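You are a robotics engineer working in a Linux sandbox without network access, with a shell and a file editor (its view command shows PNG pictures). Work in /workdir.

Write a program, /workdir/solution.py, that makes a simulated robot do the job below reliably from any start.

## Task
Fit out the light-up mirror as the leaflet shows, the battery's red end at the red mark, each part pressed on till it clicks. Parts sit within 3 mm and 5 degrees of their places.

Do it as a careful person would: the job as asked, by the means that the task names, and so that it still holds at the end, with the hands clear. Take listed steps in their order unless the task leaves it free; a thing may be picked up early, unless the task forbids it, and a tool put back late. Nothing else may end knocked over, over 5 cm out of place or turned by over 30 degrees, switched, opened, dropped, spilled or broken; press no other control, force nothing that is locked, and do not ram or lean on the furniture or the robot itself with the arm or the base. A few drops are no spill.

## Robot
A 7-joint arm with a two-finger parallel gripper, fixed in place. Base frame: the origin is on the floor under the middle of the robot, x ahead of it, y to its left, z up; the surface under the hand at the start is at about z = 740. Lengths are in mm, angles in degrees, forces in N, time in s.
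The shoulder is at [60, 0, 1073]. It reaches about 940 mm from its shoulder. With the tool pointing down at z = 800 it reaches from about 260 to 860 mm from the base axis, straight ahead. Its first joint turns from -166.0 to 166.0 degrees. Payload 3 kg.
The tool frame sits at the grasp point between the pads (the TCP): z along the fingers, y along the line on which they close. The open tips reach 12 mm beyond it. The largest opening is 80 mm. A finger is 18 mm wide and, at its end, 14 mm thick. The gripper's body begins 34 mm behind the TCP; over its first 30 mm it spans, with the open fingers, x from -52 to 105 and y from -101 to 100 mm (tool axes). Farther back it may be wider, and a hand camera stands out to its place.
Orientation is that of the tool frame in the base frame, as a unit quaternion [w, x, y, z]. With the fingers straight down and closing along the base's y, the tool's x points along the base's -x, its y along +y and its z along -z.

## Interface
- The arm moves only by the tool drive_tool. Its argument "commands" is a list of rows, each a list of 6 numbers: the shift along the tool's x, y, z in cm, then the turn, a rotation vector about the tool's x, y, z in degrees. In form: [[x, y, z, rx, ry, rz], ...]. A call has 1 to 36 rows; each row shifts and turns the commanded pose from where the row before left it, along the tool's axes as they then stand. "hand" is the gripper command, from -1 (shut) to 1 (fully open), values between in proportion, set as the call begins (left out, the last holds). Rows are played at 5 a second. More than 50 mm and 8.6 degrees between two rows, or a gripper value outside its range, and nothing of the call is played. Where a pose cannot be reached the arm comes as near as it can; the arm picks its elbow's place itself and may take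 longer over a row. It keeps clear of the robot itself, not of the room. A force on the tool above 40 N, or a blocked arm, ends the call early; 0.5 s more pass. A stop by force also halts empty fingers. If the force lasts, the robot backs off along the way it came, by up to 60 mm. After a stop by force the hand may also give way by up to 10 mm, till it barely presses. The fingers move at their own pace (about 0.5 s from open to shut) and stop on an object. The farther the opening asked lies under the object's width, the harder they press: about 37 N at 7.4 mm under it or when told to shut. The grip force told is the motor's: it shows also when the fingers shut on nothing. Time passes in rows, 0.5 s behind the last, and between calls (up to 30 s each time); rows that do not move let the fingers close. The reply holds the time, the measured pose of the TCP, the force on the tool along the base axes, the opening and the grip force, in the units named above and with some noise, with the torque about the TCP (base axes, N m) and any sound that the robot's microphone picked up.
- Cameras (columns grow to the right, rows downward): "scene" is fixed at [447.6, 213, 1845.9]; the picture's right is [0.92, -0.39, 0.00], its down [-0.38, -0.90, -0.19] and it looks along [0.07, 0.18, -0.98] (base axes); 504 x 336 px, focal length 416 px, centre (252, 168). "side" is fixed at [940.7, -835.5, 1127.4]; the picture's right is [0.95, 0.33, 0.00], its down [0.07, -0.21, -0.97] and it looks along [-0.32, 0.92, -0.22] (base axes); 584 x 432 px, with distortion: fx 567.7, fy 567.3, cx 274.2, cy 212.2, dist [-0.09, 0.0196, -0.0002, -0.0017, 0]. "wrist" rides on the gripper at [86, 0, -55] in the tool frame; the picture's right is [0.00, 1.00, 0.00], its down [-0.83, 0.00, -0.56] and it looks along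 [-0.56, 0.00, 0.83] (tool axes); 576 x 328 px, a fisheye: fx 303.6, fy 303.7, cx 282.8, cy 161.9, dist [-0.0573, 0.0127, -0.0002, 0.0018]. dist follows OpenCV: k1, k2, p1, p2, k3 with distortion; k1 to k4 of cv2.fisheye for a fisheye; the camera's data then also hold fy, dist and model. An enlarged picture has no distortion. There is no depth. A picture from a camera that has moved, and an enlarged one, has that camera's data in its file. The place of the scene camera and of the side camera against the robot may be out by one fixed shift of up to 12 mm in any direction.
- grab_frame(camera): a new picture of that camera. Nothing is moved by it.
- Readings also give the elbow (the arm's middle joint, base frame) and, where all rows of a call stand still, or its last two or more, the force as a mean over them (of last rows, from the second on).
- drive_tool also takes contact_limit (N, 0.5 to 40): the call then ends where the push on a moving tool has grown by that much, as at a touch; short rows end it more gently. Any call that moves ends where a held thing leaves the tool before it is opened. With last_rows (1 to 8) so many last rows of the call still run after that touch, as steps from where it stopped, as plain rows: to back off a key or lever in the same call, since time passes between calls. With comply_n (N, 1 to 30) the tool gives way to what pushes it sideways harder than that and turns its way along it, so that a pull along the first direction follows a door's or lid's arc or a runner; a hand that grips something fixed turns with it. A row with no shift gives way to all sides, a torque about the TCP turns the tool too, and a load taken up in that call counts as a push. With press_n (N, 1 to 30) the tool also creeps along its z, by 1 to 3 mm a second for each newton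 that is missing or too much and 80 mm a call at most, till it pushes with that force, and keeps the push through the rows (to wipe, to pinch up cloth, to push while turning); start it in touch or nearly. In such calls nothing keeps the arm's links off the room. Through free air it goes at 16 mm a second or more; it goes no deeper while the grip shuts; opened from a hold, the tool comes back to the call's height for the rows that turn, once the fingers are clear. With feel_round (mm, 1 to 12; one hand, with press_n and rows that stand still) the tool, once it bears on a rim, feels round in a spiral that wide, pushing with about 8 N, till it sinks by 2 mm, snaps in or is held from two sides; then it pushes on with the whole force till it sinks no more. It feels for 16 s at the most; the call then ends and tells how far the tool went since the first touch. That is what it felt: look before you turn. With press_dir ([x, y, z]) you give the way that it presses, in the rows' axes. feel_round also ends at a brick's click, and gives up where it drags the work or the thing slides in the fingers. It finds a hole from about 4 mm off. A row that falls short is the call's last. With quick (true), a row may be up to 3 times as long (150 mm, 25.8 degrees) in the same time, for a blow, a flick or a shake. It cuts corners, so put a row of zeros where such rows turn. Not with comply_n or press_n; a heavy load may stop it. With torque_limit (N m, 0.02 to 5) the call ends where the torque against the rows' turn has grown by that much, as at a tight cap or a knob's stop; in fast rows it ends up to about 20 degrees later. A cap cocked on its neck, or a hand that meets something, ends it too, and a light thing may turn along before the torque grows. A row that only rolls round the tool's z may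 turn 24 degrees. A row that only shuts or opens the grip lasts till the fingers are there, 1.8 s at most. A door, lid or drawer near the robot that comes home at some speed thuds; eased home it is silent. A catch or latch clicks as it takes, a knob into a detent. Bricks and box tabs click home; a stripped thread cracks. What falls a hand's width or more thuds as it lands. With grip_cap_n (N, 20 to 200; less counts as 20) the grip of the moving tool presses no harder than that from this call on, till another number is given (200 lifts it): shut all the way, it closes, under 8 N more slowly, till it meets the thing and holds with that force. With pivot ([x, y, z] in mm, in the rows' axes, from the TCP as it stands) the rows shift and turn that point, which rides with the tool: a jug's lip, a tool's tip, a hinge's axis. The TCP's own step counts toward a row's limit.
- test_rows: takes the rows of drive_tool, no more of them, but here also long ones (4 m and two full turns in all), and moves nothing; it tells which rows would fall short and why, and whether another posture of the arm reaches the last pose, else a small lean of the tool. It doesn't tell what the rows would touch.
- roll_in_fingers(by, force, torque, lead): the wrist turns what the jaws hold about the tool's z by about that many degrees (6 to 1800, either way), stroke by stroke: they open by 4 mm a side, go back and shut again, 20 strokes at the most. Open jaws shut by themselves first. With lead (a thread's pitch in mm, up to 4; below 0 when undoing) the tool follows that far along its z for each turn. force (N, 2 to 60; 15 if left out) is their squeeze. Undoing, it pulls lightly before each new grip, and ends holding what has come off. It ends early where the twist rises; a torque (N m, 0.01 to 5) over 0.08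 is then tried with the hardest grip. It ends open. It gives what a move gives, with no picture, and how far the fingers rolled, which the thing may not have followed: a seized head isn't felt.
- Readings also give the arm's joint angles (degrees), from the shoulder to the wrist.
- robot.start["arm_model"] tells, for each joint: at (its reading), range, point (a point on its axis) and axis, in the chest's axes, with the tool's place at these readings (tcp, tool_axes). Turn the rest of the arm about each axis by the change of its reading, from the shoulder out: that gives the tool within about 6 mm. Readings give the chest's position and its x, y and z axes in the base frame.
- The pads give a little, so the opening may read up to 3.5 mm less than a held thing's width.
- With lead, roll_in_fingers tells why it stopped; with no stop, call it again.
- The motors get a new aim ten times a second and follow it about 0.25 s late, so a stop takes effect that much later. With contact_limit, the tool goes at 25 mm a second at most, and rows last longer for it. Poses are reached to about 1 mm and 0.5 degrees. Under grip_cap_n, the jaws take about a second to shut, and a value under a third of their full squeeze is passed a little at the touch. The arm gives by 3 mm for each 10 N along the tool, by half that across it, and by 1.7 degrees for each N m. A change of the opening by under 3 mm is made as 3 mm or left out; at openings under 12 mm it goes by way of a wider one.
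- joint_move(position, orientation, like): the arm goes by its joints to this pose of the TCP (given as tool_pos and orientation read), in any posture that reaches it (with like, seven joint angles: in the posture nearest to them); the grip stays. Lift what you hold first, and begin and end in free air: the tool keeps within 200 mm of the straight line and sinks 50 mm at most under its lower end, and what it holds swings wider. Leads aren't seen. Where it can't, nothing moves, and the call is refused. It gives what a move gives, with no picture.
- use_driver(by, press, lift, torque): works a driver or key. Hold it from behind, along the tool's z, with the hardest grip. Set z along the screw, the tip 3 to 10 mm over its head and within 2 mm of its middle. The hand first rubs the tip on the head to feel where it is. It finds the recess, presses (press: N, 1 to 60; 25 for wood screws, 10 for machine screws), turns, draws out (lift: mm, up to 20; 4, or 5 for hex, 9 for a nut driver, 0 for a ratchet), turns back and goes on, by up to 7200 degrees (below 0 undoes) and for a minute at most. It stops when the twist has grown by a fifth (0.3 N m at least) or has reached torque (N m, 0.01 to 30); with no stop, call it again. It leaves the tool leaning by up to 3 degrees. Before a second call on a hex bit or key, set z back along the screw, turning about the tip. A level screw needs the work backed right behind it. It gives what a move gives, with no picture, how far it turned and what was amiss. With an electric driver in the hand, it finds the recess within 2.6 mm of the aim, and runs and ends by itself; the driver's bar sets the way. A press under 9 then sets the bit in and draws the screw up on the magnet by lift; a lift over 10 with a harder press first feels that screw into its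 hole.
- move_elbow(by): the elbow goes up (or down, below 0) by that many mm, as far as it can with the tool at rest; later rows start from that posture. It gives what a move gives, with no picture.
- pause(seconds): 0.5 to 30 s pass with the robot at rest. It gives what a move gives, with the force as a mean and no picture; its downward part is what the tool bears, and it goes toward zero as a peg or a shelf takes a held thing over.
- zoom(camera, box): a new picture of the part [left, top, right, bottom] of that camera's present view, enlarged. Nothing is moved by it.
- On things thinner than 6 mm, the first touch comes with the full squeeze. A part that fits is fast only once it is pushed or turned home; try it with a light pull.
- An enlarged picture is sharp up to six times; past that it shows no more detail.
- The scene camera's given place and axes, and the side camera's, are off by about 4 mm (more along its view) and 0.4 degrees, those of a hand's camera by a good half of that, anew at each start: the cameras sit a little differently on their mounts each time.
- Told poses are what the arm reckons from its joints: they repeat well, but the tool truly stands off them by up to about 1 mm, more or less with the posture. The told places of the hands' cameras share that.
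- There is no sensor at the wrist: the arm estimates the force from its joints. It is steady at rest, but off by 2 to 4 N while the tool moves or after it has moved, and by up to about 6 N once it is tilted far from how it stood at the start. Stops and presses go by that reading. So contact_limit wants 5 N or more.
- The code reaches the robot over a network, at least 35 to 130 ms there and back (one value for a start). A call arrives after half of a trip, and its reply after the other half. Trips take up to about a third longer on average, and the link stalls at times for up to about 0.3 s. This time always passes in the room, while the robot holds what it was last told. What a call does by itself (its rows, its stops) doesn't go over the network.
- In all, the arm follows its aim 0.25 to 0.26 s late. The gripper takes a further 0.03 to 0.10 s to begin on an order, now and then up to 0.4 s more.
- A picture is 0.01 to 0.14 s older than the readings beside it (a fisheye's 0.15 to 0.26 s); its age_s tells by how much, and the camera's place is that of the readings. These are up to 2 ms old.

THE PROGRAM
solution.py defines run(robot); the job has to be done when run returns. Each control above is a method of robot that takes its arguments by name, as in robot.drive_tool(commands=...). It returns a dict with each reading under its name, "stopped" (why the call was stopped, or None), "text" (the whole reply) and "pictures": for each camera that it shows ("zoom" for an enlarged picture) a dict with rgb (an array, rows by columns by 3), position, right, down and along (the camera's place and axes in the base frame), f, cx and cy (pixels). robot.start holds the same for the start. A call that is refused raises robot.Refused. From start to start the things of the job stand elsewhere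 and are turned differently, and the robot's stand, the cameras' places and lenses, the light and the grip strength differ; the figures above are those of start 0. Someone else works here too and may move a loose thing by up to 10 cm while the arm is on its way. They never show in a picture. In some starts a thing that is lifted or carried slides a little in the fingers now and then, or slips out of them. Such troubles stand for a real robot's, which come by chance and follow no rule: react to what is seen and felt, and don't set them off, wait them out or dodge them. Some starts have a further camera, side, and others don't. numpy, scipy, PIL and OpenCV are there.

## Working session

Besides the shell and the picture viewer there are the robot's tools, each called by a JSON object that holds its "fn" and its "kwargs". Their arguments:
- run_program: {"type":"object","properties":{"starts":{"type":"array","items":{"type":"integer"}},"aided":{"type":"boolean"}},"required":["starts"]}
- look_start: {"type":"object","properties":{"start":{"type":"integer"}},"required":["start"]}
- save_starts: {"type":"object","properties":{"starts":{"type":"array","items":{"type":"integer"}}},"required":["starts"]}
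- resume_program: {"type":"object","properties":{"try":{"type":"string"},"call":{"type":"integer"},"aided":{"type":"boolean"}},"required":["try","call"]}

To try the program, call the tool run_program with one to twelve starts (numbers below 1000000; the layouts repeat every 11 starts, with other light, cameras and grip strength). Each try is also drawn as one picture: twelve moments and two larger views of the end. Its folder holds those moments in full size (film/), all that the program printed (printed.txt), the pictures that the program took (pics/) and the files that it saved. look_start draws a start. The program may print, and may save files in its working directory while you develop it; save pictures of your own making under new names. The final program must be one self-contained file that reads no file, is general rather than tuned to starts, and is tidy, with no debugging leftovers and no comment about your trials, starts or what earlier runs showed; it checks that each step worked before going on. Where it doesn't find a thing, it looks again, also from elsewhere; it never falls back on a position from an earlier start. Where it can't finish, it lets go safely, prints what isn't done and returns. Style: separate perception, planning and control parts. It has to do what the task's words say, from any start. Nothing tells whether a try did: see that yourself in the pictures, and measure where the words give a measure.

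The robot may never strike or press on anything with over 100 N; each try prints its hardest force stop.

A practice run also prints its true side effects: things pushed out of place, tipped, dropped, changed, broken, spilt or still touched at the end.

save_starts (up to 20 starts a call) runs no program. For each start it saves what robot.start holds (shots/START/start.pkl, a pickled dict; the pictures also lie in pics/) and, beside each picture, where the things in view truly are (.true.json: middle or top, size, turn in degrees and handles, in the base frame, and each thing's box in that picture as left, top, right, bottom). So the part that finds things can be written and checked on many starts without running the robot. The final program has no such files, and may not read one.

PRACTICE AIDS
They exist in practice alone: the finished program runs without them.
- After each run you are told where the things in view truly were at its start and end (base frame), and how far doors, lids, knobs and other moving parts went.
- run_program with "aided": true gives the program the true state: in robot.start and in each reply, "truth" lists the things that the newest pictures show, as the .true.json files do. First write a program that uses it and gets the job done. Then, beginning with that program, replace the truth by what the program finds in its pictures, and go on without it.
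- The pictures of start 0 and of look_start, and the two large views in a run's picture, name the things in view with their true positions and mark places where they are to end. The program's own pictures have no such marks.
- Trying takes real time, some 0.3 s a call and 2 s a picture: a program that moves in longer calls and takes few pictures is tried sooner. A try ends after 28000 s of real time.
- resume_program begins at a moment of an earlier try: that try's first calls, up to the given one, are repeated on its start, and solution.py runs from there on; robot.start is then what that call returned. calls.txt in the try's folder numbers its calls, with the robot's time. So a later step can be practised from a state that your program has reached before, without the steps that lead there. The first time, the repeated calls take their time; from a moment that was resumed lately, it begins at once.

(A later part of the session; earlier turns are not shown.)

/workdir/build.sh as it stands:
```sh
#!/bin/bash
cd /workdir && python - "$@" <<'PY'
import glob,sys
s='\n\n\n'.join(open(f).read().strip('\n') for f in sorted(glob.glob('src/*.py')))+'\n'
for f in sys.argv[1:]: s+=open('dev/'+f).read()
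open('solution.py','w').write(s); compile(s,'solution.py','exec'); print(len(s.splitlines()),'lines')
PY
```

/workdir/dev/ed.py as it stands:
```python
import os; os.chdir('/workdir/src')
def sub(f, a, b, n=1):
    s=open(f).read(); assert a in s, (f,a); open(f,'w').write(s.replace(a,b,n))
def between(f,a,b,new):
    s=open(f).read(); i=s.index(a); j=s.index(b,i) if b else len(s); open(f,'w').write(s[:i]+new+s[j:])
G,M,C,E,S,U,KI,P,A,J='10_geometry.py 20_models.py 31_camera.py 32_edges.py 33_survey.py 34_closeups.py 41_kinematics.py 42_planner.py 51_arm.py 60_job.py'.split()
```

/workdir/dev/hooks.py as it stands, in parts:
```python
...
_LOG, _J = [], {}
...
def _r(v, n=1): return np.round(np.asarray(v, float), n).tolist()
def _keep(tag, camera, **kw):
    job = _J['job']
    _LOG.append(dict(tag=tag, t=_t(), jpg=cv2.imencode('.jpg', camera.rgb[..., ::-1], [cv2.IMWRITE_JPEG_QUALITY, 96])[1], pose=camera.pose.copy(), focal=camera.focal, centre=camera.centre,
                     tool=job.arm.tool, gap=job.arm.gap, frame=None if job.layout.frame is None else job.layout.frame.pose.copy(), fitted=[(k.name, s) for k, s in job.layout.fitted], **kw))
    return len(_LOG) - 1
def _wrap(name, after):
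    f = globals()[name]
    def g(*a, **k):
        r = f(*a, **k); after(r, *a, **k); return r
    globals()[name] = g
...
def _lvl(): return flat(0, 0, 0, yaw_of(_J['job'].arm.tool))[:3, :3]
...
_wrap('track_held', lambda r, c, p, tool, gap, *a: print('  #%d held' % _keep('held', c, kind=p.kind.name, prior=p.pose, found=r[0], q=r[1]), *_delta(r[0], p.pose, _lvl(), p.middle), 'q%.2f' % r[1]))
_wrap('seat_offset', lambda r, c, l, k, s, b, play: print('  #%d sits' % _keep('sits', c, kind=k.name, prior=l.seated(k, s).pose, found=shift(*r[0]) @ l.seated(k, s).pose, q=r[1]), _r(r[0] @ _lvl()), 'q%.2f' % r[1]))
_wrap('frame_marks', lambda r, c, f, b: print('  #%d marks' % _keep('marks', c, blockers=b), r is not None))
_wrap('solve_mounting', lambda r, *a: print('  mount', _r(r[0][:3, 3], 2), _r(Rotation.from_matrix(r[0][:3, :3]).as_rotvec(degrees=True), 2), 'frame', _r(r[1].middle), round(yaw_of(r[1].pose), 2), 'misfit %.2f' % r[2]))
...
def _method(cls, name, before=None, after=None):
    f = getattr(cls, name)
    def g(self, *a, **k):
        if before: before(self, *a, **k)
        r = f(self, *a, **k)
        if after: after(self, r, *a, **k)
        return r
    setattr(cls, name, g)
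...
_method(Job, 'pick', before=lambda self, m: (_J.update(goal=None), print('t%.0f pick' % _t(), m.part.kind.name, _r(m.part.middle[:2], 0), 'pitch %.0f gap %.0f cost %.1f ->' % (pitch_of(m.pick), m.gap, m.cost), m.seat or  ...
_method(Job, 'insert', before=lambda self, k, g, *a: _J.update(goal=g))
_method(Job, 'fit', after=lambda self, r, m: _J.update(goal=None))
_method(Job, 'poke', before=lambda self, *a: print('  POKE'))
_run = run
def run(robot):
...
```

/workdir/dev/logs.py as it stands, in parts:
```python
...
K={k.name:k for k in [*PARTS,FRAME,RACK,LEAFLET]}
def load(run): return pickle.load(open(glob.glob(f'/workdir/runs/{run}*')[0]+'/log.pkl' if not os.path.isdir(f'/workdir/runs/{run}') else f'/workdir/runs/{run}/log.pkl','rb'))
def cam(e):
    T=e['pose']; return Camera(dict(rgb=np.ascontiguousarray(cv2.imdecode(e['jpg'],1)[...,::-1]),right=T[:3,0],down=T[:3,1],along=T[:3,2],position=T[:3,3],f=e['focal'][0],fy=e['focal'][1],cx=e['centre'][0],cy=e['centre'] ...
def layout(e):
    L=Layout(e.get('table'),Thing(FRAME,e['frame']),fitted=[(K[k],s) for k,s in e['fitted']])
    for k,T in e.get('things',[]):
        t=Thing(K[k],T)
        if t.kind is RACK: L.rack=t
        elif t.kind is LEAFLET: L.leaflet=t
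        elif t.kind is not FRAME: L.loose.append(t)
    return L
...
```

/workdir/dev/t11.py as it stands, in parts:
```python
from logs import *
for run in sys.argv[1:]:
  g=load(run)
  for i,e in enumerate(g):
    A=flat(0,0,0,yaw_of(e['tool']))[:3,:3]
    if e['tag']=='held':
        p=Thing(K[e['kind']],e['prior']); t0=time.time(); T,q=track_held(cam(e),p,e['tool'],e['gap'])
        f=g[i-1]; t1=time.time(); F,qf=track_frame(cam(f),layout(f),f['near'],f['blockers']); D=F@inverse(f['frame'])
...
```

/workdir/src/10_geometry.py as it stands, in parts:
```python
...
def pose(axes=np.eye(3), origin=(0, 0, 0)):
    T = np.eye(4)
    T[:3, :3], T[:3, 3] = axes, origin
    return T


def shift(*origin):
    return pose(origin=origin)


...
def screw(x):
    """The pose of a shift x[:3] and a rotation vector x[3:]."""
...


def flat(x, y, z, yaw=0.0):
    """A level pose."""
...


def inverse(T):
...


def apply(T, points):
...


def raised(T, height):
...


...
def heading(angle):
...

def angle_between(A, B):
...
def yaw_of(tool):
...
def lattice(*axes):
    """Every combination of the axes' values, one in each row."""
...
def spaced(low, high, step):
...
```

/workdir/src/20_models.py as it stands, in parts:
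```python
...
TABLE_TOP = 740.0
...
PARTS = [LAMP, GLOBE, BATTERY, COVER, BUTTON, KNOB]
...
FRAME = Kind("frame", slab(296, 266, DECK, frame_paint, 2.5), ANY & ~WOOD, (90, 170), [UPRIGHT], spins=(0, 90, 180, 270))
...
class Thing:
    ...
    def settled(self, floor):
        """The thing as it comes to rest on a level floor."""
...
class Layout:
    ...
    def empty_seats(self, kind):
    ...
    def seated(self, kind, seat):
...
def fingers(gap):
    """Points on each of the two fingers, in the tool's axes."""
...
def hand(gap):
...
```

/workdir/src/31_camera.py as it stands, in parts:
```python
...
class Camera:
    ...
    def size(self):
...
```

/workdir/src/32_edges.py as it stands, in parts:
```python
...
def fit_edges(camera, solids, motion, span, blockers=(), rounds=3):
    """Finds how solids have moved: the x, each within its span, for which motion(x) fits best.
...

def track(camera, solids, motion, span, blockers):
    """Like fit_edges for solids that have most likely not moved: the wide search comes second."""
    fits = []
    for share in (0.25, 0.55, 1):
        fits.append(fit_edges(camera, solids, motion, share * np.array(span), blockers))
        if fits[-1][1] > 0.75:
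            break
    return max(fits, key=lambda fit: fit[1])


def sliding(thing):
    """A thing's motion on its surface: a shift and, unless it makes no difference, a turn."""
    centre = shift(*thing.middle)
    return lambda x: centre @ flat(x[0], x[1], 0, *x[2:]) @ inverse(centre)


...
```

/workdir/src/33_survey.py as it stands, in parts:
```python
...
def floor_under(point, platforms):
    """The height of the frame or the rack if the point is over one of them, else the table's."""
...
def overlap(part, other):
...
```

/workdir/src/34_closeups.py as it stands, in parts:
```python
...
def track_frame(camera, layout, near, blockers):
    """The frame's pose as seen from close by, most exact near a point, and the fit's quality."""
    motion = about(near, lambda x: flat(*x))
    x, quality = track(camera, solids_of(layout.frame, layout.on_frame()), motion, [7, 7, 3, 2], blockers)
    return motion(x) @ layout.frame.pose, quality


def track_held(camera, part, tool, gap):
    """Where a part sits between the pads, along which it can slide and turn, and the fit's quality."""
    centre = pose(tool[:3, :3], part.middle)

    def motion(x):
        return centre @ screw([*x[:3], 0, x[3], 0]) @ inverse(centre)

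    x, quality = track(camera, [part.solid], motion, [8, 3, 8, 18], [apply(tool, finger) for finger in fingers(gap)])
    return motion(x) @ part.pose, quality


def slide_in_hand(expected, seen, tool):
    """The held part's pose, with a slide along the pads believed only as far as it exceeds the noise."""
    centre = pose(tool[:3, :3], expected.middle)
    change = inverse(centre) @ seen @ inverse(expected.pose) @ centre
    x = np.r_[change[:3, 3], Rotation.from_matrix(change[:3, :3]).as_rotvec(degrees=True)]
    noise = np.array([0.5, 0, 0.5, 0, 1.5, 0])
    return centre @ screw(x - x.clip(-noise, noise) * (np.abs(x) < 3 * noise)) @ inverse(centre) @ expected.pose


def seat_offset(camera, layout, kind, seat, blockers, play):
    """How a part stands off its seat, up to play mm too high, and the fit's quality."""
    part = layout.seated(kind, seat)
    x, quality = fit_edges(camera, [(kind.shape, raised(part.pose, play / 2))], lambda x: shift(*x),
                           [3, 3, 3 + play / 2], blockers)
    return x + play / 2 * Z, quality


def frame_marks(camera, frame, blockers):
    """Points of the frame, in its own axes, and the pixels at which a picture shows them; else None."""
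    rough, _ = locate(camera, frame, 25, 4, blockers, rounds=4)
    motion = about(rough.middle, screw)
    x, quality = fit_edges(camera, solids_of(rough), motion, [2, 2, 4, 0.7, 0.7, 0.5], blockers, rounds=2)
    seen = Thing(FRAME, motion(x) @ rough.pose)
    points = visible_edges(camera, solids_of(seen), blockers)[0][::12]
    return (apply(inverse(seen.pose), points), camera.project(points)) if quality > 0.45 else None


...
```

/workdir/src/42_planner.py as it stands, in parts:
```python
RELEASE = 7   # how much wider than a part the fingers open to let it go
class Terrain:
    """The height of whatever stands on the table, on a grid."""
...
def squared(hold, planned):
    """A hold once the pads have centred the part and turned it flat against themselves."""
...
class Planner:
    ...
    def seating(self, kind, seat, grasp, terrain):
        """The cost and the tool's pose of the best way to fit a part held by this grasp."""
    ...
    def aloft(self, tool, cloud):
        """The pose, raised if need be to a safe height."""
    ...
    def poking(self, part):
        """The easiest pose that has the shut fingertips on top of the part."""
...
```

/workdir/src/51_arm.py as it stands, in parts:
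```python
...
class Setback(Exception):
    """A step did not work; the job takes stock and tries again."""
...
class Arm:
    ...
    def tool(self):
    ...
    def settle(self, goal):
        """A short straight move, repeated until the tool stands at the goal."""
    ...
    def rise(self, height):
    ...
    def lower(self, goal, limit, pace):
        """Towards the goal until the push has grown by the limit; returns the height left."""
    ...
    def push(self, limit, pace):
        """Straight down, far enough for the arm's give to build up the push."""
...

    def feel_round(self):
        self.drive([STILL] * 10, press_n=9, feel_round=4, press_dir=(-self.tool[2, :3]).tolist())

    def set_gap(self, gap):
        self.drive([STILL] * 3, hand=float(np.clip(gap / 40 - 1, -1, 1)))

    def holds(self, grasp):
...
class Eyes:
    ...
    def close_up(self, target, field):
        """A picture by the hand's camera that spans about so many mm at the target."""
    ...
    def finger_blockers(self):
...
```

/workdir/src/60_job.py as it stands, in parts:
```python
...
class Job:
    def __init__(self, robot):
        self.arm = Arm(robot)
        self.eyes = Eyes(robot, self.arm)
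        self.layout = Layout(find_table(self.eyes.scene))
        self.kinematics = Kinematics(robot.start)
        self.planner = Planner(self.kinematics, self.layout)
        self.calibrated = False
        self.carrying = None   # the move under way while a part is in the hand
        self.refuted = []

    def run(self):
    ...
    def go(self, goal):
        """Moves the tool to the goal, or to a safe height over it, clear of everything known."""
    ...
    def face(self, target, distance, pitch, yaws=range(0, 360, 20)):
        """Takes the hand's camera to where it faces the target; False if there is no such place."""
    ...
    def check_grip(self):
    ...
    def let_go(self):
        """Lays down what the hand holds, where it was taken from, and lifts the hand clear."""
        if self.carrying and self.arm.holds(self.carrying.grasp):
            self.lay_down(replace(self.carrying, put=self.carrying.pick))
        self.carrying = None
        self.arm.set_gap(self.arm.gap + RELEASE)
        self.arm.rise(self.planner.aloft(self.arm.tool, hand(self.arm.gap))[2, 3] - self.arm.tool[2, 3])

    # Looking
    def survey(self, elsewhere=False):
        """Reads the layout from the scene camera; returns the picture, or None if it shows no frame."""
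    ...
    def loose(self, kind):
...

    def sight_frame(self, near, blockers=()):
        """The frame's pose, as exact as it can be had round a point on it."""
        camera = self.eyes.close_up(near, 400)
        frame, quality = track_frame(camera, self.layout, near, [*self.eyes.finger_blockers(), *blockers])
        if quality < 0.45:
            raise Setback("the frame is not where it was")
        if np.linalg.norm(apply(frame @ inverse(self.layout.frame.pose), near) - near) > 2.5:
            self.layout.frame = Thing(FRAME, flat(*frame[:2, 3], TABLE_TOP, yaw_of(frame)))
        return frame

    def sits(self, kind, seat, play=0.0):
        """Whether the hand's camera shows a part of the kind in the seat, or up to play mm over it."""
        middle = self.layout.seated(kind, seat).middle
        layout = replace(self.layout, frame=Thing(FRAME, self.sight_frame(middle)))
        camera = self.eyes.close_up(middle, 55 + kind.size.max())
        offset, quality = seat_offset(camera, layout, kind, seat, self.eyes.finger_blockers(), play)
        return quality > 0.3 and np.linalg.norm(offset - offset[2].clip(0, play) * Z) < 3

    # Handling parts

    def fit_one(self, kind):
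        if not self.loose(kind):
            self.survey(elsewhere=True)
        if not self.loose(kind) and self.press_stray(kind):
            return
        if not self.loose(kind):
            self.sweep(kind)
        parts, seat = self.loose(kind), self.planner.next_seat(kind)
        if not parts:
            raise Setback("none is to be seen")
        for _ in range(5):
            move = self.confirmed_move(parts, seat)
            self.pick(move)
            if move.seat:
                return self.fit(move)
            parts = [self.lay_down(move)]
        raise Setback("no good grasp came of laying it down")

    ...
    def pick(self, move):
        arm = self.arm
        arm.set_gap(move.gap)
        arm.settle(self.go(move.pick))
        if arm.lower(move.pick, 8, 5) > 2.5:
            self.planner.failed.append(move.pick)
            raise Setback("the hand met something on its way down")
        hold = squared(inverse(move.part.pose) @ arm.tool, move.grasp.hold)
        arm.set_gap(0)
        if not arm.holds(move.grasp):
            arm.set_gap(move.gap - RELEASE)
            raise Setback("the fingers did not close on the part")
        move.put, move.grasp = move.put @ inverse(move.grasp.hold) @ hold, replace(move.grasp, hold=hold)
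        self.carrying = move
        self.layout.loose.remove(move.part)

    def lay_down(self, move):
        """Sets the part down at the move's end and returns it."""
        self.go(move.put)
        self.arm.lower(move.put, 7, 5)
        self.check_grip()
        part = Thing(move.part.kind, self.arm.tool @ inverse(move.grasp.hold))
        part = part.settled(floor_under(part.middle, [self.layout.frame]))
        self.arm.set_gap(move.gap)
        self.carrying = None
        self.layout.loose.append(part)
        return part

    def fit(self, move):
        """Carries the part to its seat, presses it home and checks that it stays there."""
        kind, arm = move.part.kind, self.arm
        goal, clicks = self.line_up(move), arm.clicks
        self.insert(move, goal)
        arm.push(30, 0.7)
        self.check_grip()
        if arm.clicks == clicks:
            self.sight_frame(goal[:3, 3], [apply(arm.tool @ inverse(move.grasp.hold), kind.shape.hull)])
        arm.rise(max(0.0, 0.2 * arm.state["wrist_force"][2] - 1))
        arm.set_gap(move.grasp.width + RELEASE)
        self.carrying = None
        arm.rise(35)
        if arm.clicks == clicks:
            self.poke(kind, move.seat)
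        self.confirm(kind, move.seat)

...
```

View /workdir/m1.png

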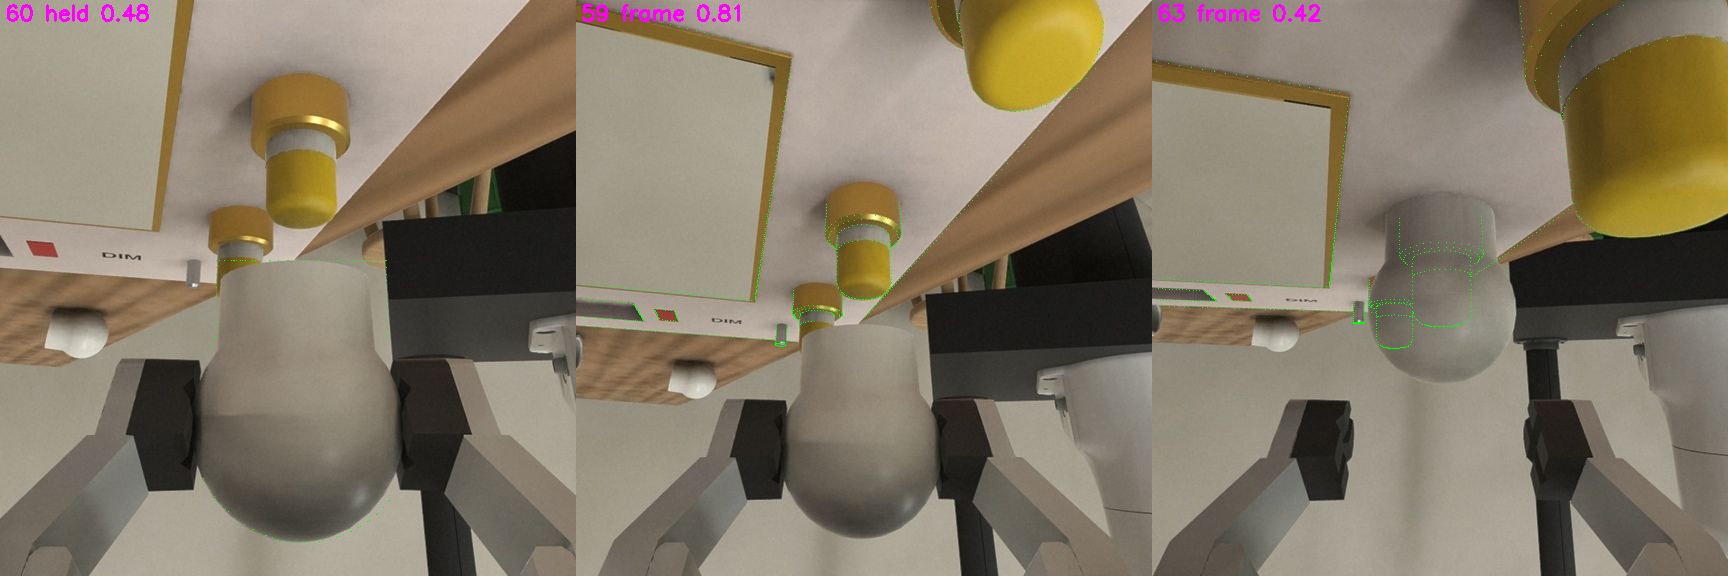

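```bash
cd /workdir/dev && python - <<'E'
from ed import *
between(E,'def track(camera','def sliding(thing):','''def track(camera, solids, motion, span, reach, blockers):
    """Like fit_edges, but if the solids aren't found within the span they are sought up to the reach."""
    span, reach = np.array(span, float), np.array(reach, float)
    fits = [fit_edges(camera, solids, motion, span, blockers)]
    if fits[0][1] < 0.72:
        for start in lattice(*[spaced(-far, far, 1.5 * near) if far else [0] for near, far in zip(span, reach)]):
            x, quality = fit_edges(camera, solids, lambda x: motion(start + x), span, blockers, rounds=2)
            fits.append((start + x, quality - 0.05))
    return max(fits, key=lambda fit: fit[1])


''')
sub(U,'motion, [7, 7, 3, 2], blockers)','motion, [3, 3, 1.5, 0.8], [0, 0, 0, 0], blockers)')
sub(U,'motion, [8, 3, 8, 18], [apply','motion, [2.5, 1, 2.5, 6], [6, 0, 6, 16], [apply')
E
cat > t12.py <<'E'
from logs import *
rng=np.random.default_rng(0)
for run in sys.argv[1:]:
  g=load(run)
  for i,e in enumerate(g):
    if e['tag']=='held' and i%2==0:
        p=Thing(K[e['kind']],e['prior']); c=cam(e); T,q=track_held(c,p,e['tool'],e['gap']); out=[]; t0=time.time()
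        A=flat(0,0,0,yaw_of(e['tool']))[:3,:3]
        for k in range(3):
            x=rng.uniform(-1,1,6)*[7,0,7,0,15,0]; C=pose(e['tool'][:3,:3],p.middle)
            P=Thing(p.kind,C@screw(x)@inverse(C)@p.pose)
            T2,q2=track_held(c,P,e['tool'],e['gap'])
            out.append('%.1f/%.0f q%.2f'%(np.linalg.norm(Thing(p.kind,T2).middle-Thing(p.kind,T).middle),angle_between(T,T2),q2))
        print(run,i,e['kind'],'q%.2f'%q,out,'%.1f'%((time.time()-t0)/3))
E
python t12.py 020_start1 020_start2 020_start3
```

```text
020_start1 10 lamp q0.90 ['0.2/0 q0.88', '0.0/0 q0.90', '0.0/0 q0.87'] 2.6
020_start1 54 lamp q0.91 ['0.1/0 q0.89', '0.1/0 q0.89', '1.4/2 q0.83'] 2.4
020_start1 60 globe q0.95 ['0.0/0 q0.91', '0.0/0 q0.94', '0.0/0 q0.91'] 1.9
020_start1 68 globe q0.97 ['0.0/0 q0.97', '0.2/0 q0.92', '0.0/0 q0.97'] 0.8
020_start1 78 globe q0.98 ['0.0/0 q0.98', '0.1/0 q0.93', '0.0/0 q0.98'] 1.0
020_start1 82 globe q0.96 ['0.0/0 q0.93', '0.8/6 q0.77', '0.0/0 q0.96'] 1.0
020_start1 86 globe q0.98 ['0.3/5 q0.87', '0.0/0 q0.93', '0.0/0 q0.93'] 2.0
020_start1 90 globe q0.97 ['1.6/5 q0.86', '0.0/0 q0.95', '0.0/0 q0.92'] 1.0
020_start1 94 globe q0.97 ['0.0/0 q0.93', '0.1/0 q0.93', '0.0/0 q0.93'] 2.4
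020_start2 10 lamp q0.92 ['2.3/3 q0.79', '0.0/0 q0.91', '0.0/0 q0.88'] 1.5
020_start2 16 lamp q0.85 ['0.0/0 q0.85', '0.0/0 q0.85', '0.0/0 q0.88'] 1.2
020_start2 22 lamp q0.86 ['0.0/0 q0.86', '0.0/0 q0.84', '0.0/0 q0.84'] 2.4
020_start2 44 lamp q0.90 ['0.0/0 q0.86', '0.0/0 q0.86', '0.0/0 q0.89'] 2.6
020_start2 50 lamp q0.92 ['0.0/0 q0.88', '0.0/0 q0.92', '0.0/0 q0.88'] 2.2
020_start3 10 lamp q0.96 ['0.1/0 q0.96', '0.1/0 q0.93', '0.1/0 q0.96'] 1.3
020_start3 66 globe q0.83 ['0.1/1 q0.81', '0.0/0 q0.81', '0.0/0 q0.81'] 1.9
020_start3 70 globe q0.72 ['0.5/5 q0.74', '1.7/33 q0.68', '1.6/31 q0.68'] 2.5
020_start3 78 globe q0.77 ['0.0/0 q0.76', '0.0/0 q0.82', '0.5/2 q0.78'] 2.1
```

```bash
cd /workdir/dev && python - <<'E'
from ed import *
between(E,'def track(camera','def sliding(thing):','''def track(camera, solids, motion, span, reach, blockers):
    """Like fit_edges, but solids that aren't found within the span are sought up to the reach."""
    def fit(start, rounds):
        x, quality = fit_edges(camera, solids, lambda x: motion(start + x), span, blockers, rounds)
        return start + x, quality

    x, quality = fit(np.zeros(len(span)), 3)
    if quality < 0.7:
        starts = lattice(*[spaced(-far, far, 1.5 * near) for near, far in zip(span, reach)])
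        other, better = max((fit(start, 2) for start in starts), key=lambda entry: entry[1])
        x = other if better > quality + 0.08 else x
    return fit(x, 2)


''')
sub(U,'[3, 3, 1.5, 0.8], [0, 0, 0, 0], blockers)','[3, 3, 1.5, 0.8], [4, 4, 0, 1.2], blockers)')
between(U,'def track_held','def frame_marks','''def track_held(camera, part, tool, gap):
    """Where a part sits between the pads, along which it can slide and turn, and the fit's quality.

    A turn is believed only if it fits the picture clearly better than none.
    """
    centre, blockers = pose(tool[:3, :3], part.middle), [apply(tool, finger) for finger in fingers(gap)]

    def motion(x):
        return centre @ screw([*x[:3], 0, x[3:].sum(), 0]) @ inverse(centre)

    x, quality = track(camera, [part.solid], motion, [2.5, 1, 2.5], [6, 0, 6], blockers)
    turned, better = track(camera, [part.solid], motion, [2.5, 1, 2.5, 6], [6, 0, 6, 16], blockers)
    x, quality = (turned, better) if better > quality + 0.1 and abs(turned[3]) > 4 else (x, quality)
    x[[0, 2]] -= x[[0, 2]].clip(-0.5, 0.5)
    return motion(x) @ part.pose, quality


def seat_offset(camera, part, blockers):
    """How a part stands off its seat, into which it may be only partly sunk, and the fit's quality."""
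    play = part.kind.entry / 2
    x, quality = track(camera, [(part.kind.head, part.pose)], lambda x: shift(*x + play * Z), [2, 2, 3],
                       [0, 0, play], blockers)
    return x + play * Z, quality


''')
between(A,'    def feel_round','    def set_gap','')
sub(J,'''        self.refuted = []
''','''        self.doubtful = []     # a seat that may hold a part which has not clicked
        self.refuted = []      # sightings that a closer look did not bear out
''')
between(J,'    def sight_frame','    # Handling parts','''    def sight_frame(self, near, blockers):
        """The frame's pose, as exact as it can be had round a point on it."""
        camera = self.eyes.close_up(near, 400)
        frame, quality = track_frame(camera, self.layout, near, [*self.eyes.finger_blockers(), *blockers])
        if quality < 0.42:
            raise Setback("the frame is not where it was")
        if quality > 0.55 and np.linalg.norm(apply(frame @ inverse(self.layout.frame.pose), near) - near) > 2.5:
            self.layout.frame = Thing(FRAME, flat(*frame[:2, 3], TABLE_TOP, yaw_of(frame)))
        return frame

    def stands_in(self, kind, seat):
        """Whether the hand's camera shows a part of the kind standing in the seat, home or not."""
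        part = self.layout.seated(kind, seat)
        if not self.face(part.middle, 170, 0):
            return False
        part = Thing(kind, self.sight_frame(part.middle, [part.hull]) @ shift(*seat))
        camera = self.eyes.close_up(part.middle, 55 + kind.size.max())
        offset, quality = seat_offset(camera, part, self.eyes.finger_blockers())
        return quality > 0.45 and np.linalg.norm(offset[:2]) < 3 and offset[2] > -3

''')
between(J,'    def fit_one','        if not self.loose(kind):\n            self.sweep','''    def fit_one(self, kind):
        if self.press_stray(kind, self.doubtful):
            return
        if not self.loose(kind):
            self.survey(elsewhere=True)
        if not self.loose(kind) and self.press_stray(kind, self.layout.empty_seats(kind)):
            return
''')
between(J,'    def fit(self, move)',None,'''    def held(self):
        """The part in the hand."""
        return Thing(self.carrying.part.kind, self.arm.tool @ inverse(self.carrying.grasp.hold))

    def fit(self, move):
        """Carries the part to its seat and presses it on till it clicks."""
        kind, arm, clicks = move.part.kind, self.arm, self.arm.clicks
        if not any(self.insert(move, nudge) for nudge in (0, 0, 1.3, -1.3)):
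            raise Setback("it did not go into its seat")
        arm.push(30, 0.7)
        if arm.clicks == clicks and arm.holds(move.grasp):
            self.sight_frame(self.held().middle, [self.held().hull])
        arm.rise(max(0.0, 0.2 * arm.state["wrist_force"][2] - 1))
        arm.set_gap(move.grasp.width + RELEASE)
        self.carrying = None
        if arm.clicks == clicks:
            raise Setback("no click was heard")
        self.record(kind, move.seat)

    def line_up(self, move):
        """Brings the part over its seat; returns the tool's pose that seats it, as the pictures have it."""
        kind, arm = move.part.kind, self.arm
        for _ in range(3):
            cost, put = self.planner.seating(kind, move.seat, move.grasp, Terrain(self.layout))
            if cost == np.inf:
                break
            place = inverse(self.layout.frame.pose) @ put @ inverse(move.grasp.hold)
            self.go(raised(put, kind.entry + 12))
            held = self.held()
            frame = self.sight_frame(self.layout.seated(kind, move.seat).middle, [held.hull])
            seen, quality = track_held(self.eyes.close_up(held.middle, 45 + kind.size.max()), held, arm.tool, arm.gap)
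            if quality < 0.4:
                break
            if np.abs(Thing(kind, seen).hull - held.hull).max() < 2.5:
                return frame @ place @ inverse(seen) @ arm.tool
            move.grasp = replace(move.grasp, hold=squared(inverse(seen) @ arm.tool, move.grasp.hold))
        raise Setback("the part has shifted in the fingers")

    def insert(self, move, nudge):
        """Lowers the held part into its seat, aiming so far to the camera's side; False if it sticks."""
        arm, goal = self.arm, self.line_up(move)
        goal = shift(*nudge * heading(yaw_of(goal))) @ goal
        mouth, self.doubtful = raised(goal, move.part.kind.entry + 4), [move.seat]
        if arm.lower(mouth, 8, 5) > 3:
            raise Setback("the hand met something on its way down")
        arm.settle(mouth)
        if arm.lower(raised(goal, -1), 7, 2) > 4:
            arm.push(15, 1)
        if arm.tool[2, 3] - goal[2, 3] > 4:
            self.check_grip()
        return arm.tool[2, 3] - goal[2, 3] <= 4

    def press_stray(self, kind, seats):
        """Presses home a part that has come to stand in one of the seats; False if there is none."""
        for seat in seats:
            self.arm.set_gap(60)
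            if self.stands_in(kind, seat):
                self.poke(kind, seat)
                return True
        self.doubtful = []
        return False

    def poke(self, kind, seat):
        """Presses a part that stands in its seat home with the shut fingertips."""
        arm, part, clicks = self.arm, self.layout.seated(kind, seat), self.arm.clicks
        self.layout.loose = [other for other in self.layout.loose if not overlap(part, other)]
        goal = self.planner.poking(part)
        self.layout.loose.append(Thing(kind, raised(part.pose, kind.entry)))
        self.go(raised(goal, kind.entry + 12))
        self.layout.loose.pop()
        arm.set_gap(0)
        arm.lower(raised(goal, -2), 7, 3)
        arm.push(34, 0.7)
        height = arm.tool[2, 3] - goal[2, 3]
        arm.rise(20)
        if arm.clicks == clicks and abs(height) > 2.5:
            raise Setback("it does not press home")
        self.record(kind, seat)

    def record(self, kind, seat):
        self.layout.fitted.append((kind, seat))
        self.doubtful = []

    def report(self):
        for kind in PARTS:
            if self.layout.empty_seats(kind):
                print(f"Not done: {len(self.layout.empty_seats(kind))} x {kind.name}.")


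def run(robot):
    job = Job(robot)
    for step in (job.run, job.let_go, job.park):
        try:
            step()
        except (DeadEnd, Setback) as reason:
            print(f"Stopped: {reason}.")
    job.report()
''')
sub(J,'''        part = Thing(move.part.kind, self.arm.tool @ inverse(move.grasp.hold))
        part = part.settled(floor_under(part.middle, [self.layout.frame]))
''','''        part = self.held().settled(floor_under(self.held().middle, [self.layout.frame]))
''')
sub(J,'''        self.record(kind, move.seat)

    def line_up''','''        self.record(kind, move.seat)
        self.clear_off()

    def line_up''')
sub(J,'''        self.arm.set_gap(self.arm.gap + RELEASE)
        self.arm.rise(self.planner.aloft(self.arm.tool, hand(self.arm.gap))[2, 3] - self.arm.tool[2, 3])
''','''        if self.arm.state["grip_force"] > 3:
            self.arm.set_gap(self.arm.gap + RELEASE)
        self.clear_off()

    def clear_off(self):
        """Lifts the empty hand straight up to a safe height."""
        arm = self.arm
        arm.rise(max(self.planner.aloft(arm.tool, hand(arm.gap))[2, 3] - arm.tool[2, 3], 35 * bool(self.doubtful)))
''')
h=open('/workdir/dev/hooks.py').read()
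i=h.index("_wrap('seat_offset'"); j=h.index("_wrap('frame_marks'")
h=h[:i]+"_wrap('seat_offset', lambda r, c, p, b: print('  #%d sits' % _keep('sits', c, kind=p.kind.name, prior=p.pose, found=shift(*r[0]) @ p.pose, q=r[1]), _r(r[0] @ _lvl()), 'q%.2f' % r[1]))\n"+h[j:]
h=h.replace("_method(Job, 'insert', before=lambda self, k, g, *a: _J.update(goal=g))","_method(Job, 'line_up', before=lambda self, m: _J.update(goal=None), after=lambda self, r, m: _J.update(goal=r))\n_method(Job, 'let_go', before=lambda self: _J.update(goal=None))")
h=h.replace("_run = run","""def _routed(self, r, *a):
    if r is None:
        print('  NOROUTE', len(_LOG), _r(np.degrees(a[1]), 0), _r(a[0][:3, 3], 0), _r(a[2][:3, 3], 0))
        L = self.layout
        _LOG.append(dict(tag='noroute', args=a, table=L.table, frame=L.frame.pose, clutter=L.clutter, tool=a[0], fitted=[(k.name, s) for k, s in L.fitted], things=[(t.kind.name, t.pose) for t in (L.frame, L.leaflet, L.rack, *L.loose) if t]))
_method(Planner, 'route', after=_routed)
_run = run""")
h=h.replace("tool=job.arm.tool, gap","tool=job.arm.tool, q_arm=job.arm.posture, gap")
open('/workdir/dev/hooks.py','w').write(h)
E
python t11.py 020_start1 020_start3 | awk 'NR%2==0' ; cd .. && ./build.sh hooks.py
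```

```text
020_start1 17 lamp [0.  0.2 0. ] 0.0 q 0.85 (0.85) frame [ 0.7 -0.3  0.5] 0.0 q 0.83 (0.84) 0.1 0.2
020_start1 29 lamp [-0.  -0.6 -0. ] 0.0 q 0.81 (0.85) frame [ 1.2 -0.9  0.4] 0.1 q 0.79 (0.80) 0.1 0.2
020_start1 41 lamp [-0.   0.1 -0. ] 0.0 q 0.94 (0.98) frame [ 1.3 -0.   0.4] 0.1 q 0.80 (0.81) 0.1 0.2
020_start1 54 lamp [ 0.  -0.4  0. ] 0.0 q 0.92 (0.84) frame [ 1.9 -0.5  0.6] 0.2 q 0.88 (0.83) 0.1 0.3
020_start1 68 globe [ 0.  -0.1  0. ] 0.0 q 0.95 (0.97) frame [-0.7 -0.1  1. ] 0.4 q 0.59 (0.55) 0.1 2.7
020_start1 78 globe [-0.1 -0.2 -0.1] 0.0 q 0.96 (0.57) frame [-1.  -0.5  0.1] 0.4 q 0.60 (0.56) 0.1 2.7
020_start1 86 globe [ 0.  -0.6  0. ] 0.0 q 0.91 (0.98) frame [-1.  -0.7  0.3] 0.4 q 0.61 (0.57) 0.1 2.7
020_start1 94 globe [-0.  -0.5 -0. ] 0.0 q 0.93 (0.97) frame [-1.  -0.5  0.1] 0.4 q 0.61 (0.56) 0.1 2.5
020_start3 17 lamp [0.2 0.  0.2] 0.0 q 0.93 (0.94) frame [ 0.2  0.4 -0.4] 0.1 q 0.87 (0.83) 0.1 0.2
020_start3 29 lamp [0.2 0.2 0.2] 0.0 q 0.94 (0.94) frame [-0.1  0.1  0.2] 0.1 q 0.88 (0.81) 0.1 0.2
020_start3 41 lamp [ 0.5  0.7 -0.1] 0.0 q 0.91 (0.93) frame [-0.9 -0.2  0. ] 0.0 q 0.87 (0.82) 0.1 0.3
020_start3 53 lamp [0.5 0.3 0.3] 0.0 q 0.87 (0.89) frame [-0.5 -0.7  0.1] 0.1 q 0.87 (0.81) 0.1 0.3
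020_start3 66 globe [ 0.3  0.1 -0.2] 0.0 q 0.75 (0.85) frame [-0.2  0.6 -1. ] 0.1 q 0.52 (0.49) 0.1 2.4
020_start3 78 globe [ 0.  -0.1  0.1] 0.0 q 0.79 (0.84) frame [-0.4  0.4 -0.6] 0.1 q 0.52 (0.48) 0.1 2.3
020_start3 87 globe [ 0.7  0.1 -0.4] 0.0 q 0.76 (0.87) frame [-0.9  0.5 -0.8] 0.1 q 0.56 (0.50) 0.1 2.3
020_start3 95 globe [ 0.2 -0.  -0.1] 0.0 q 0.79 (0.90) frame [-0.9  0.5 -1.1] 0.2 q 0.53 (0.49) 0.1 2.2
1838 lines
```

```bash
cd /workdir/dev && python - <<'E'
from ed import *
sub(J,"            arm.set_gap(move.gap - RELEASE)\n","            arm.set_gap(move.gap)\n")
E
cd .. && ./build.sh hooks.py
```

```text
1838 lines
```

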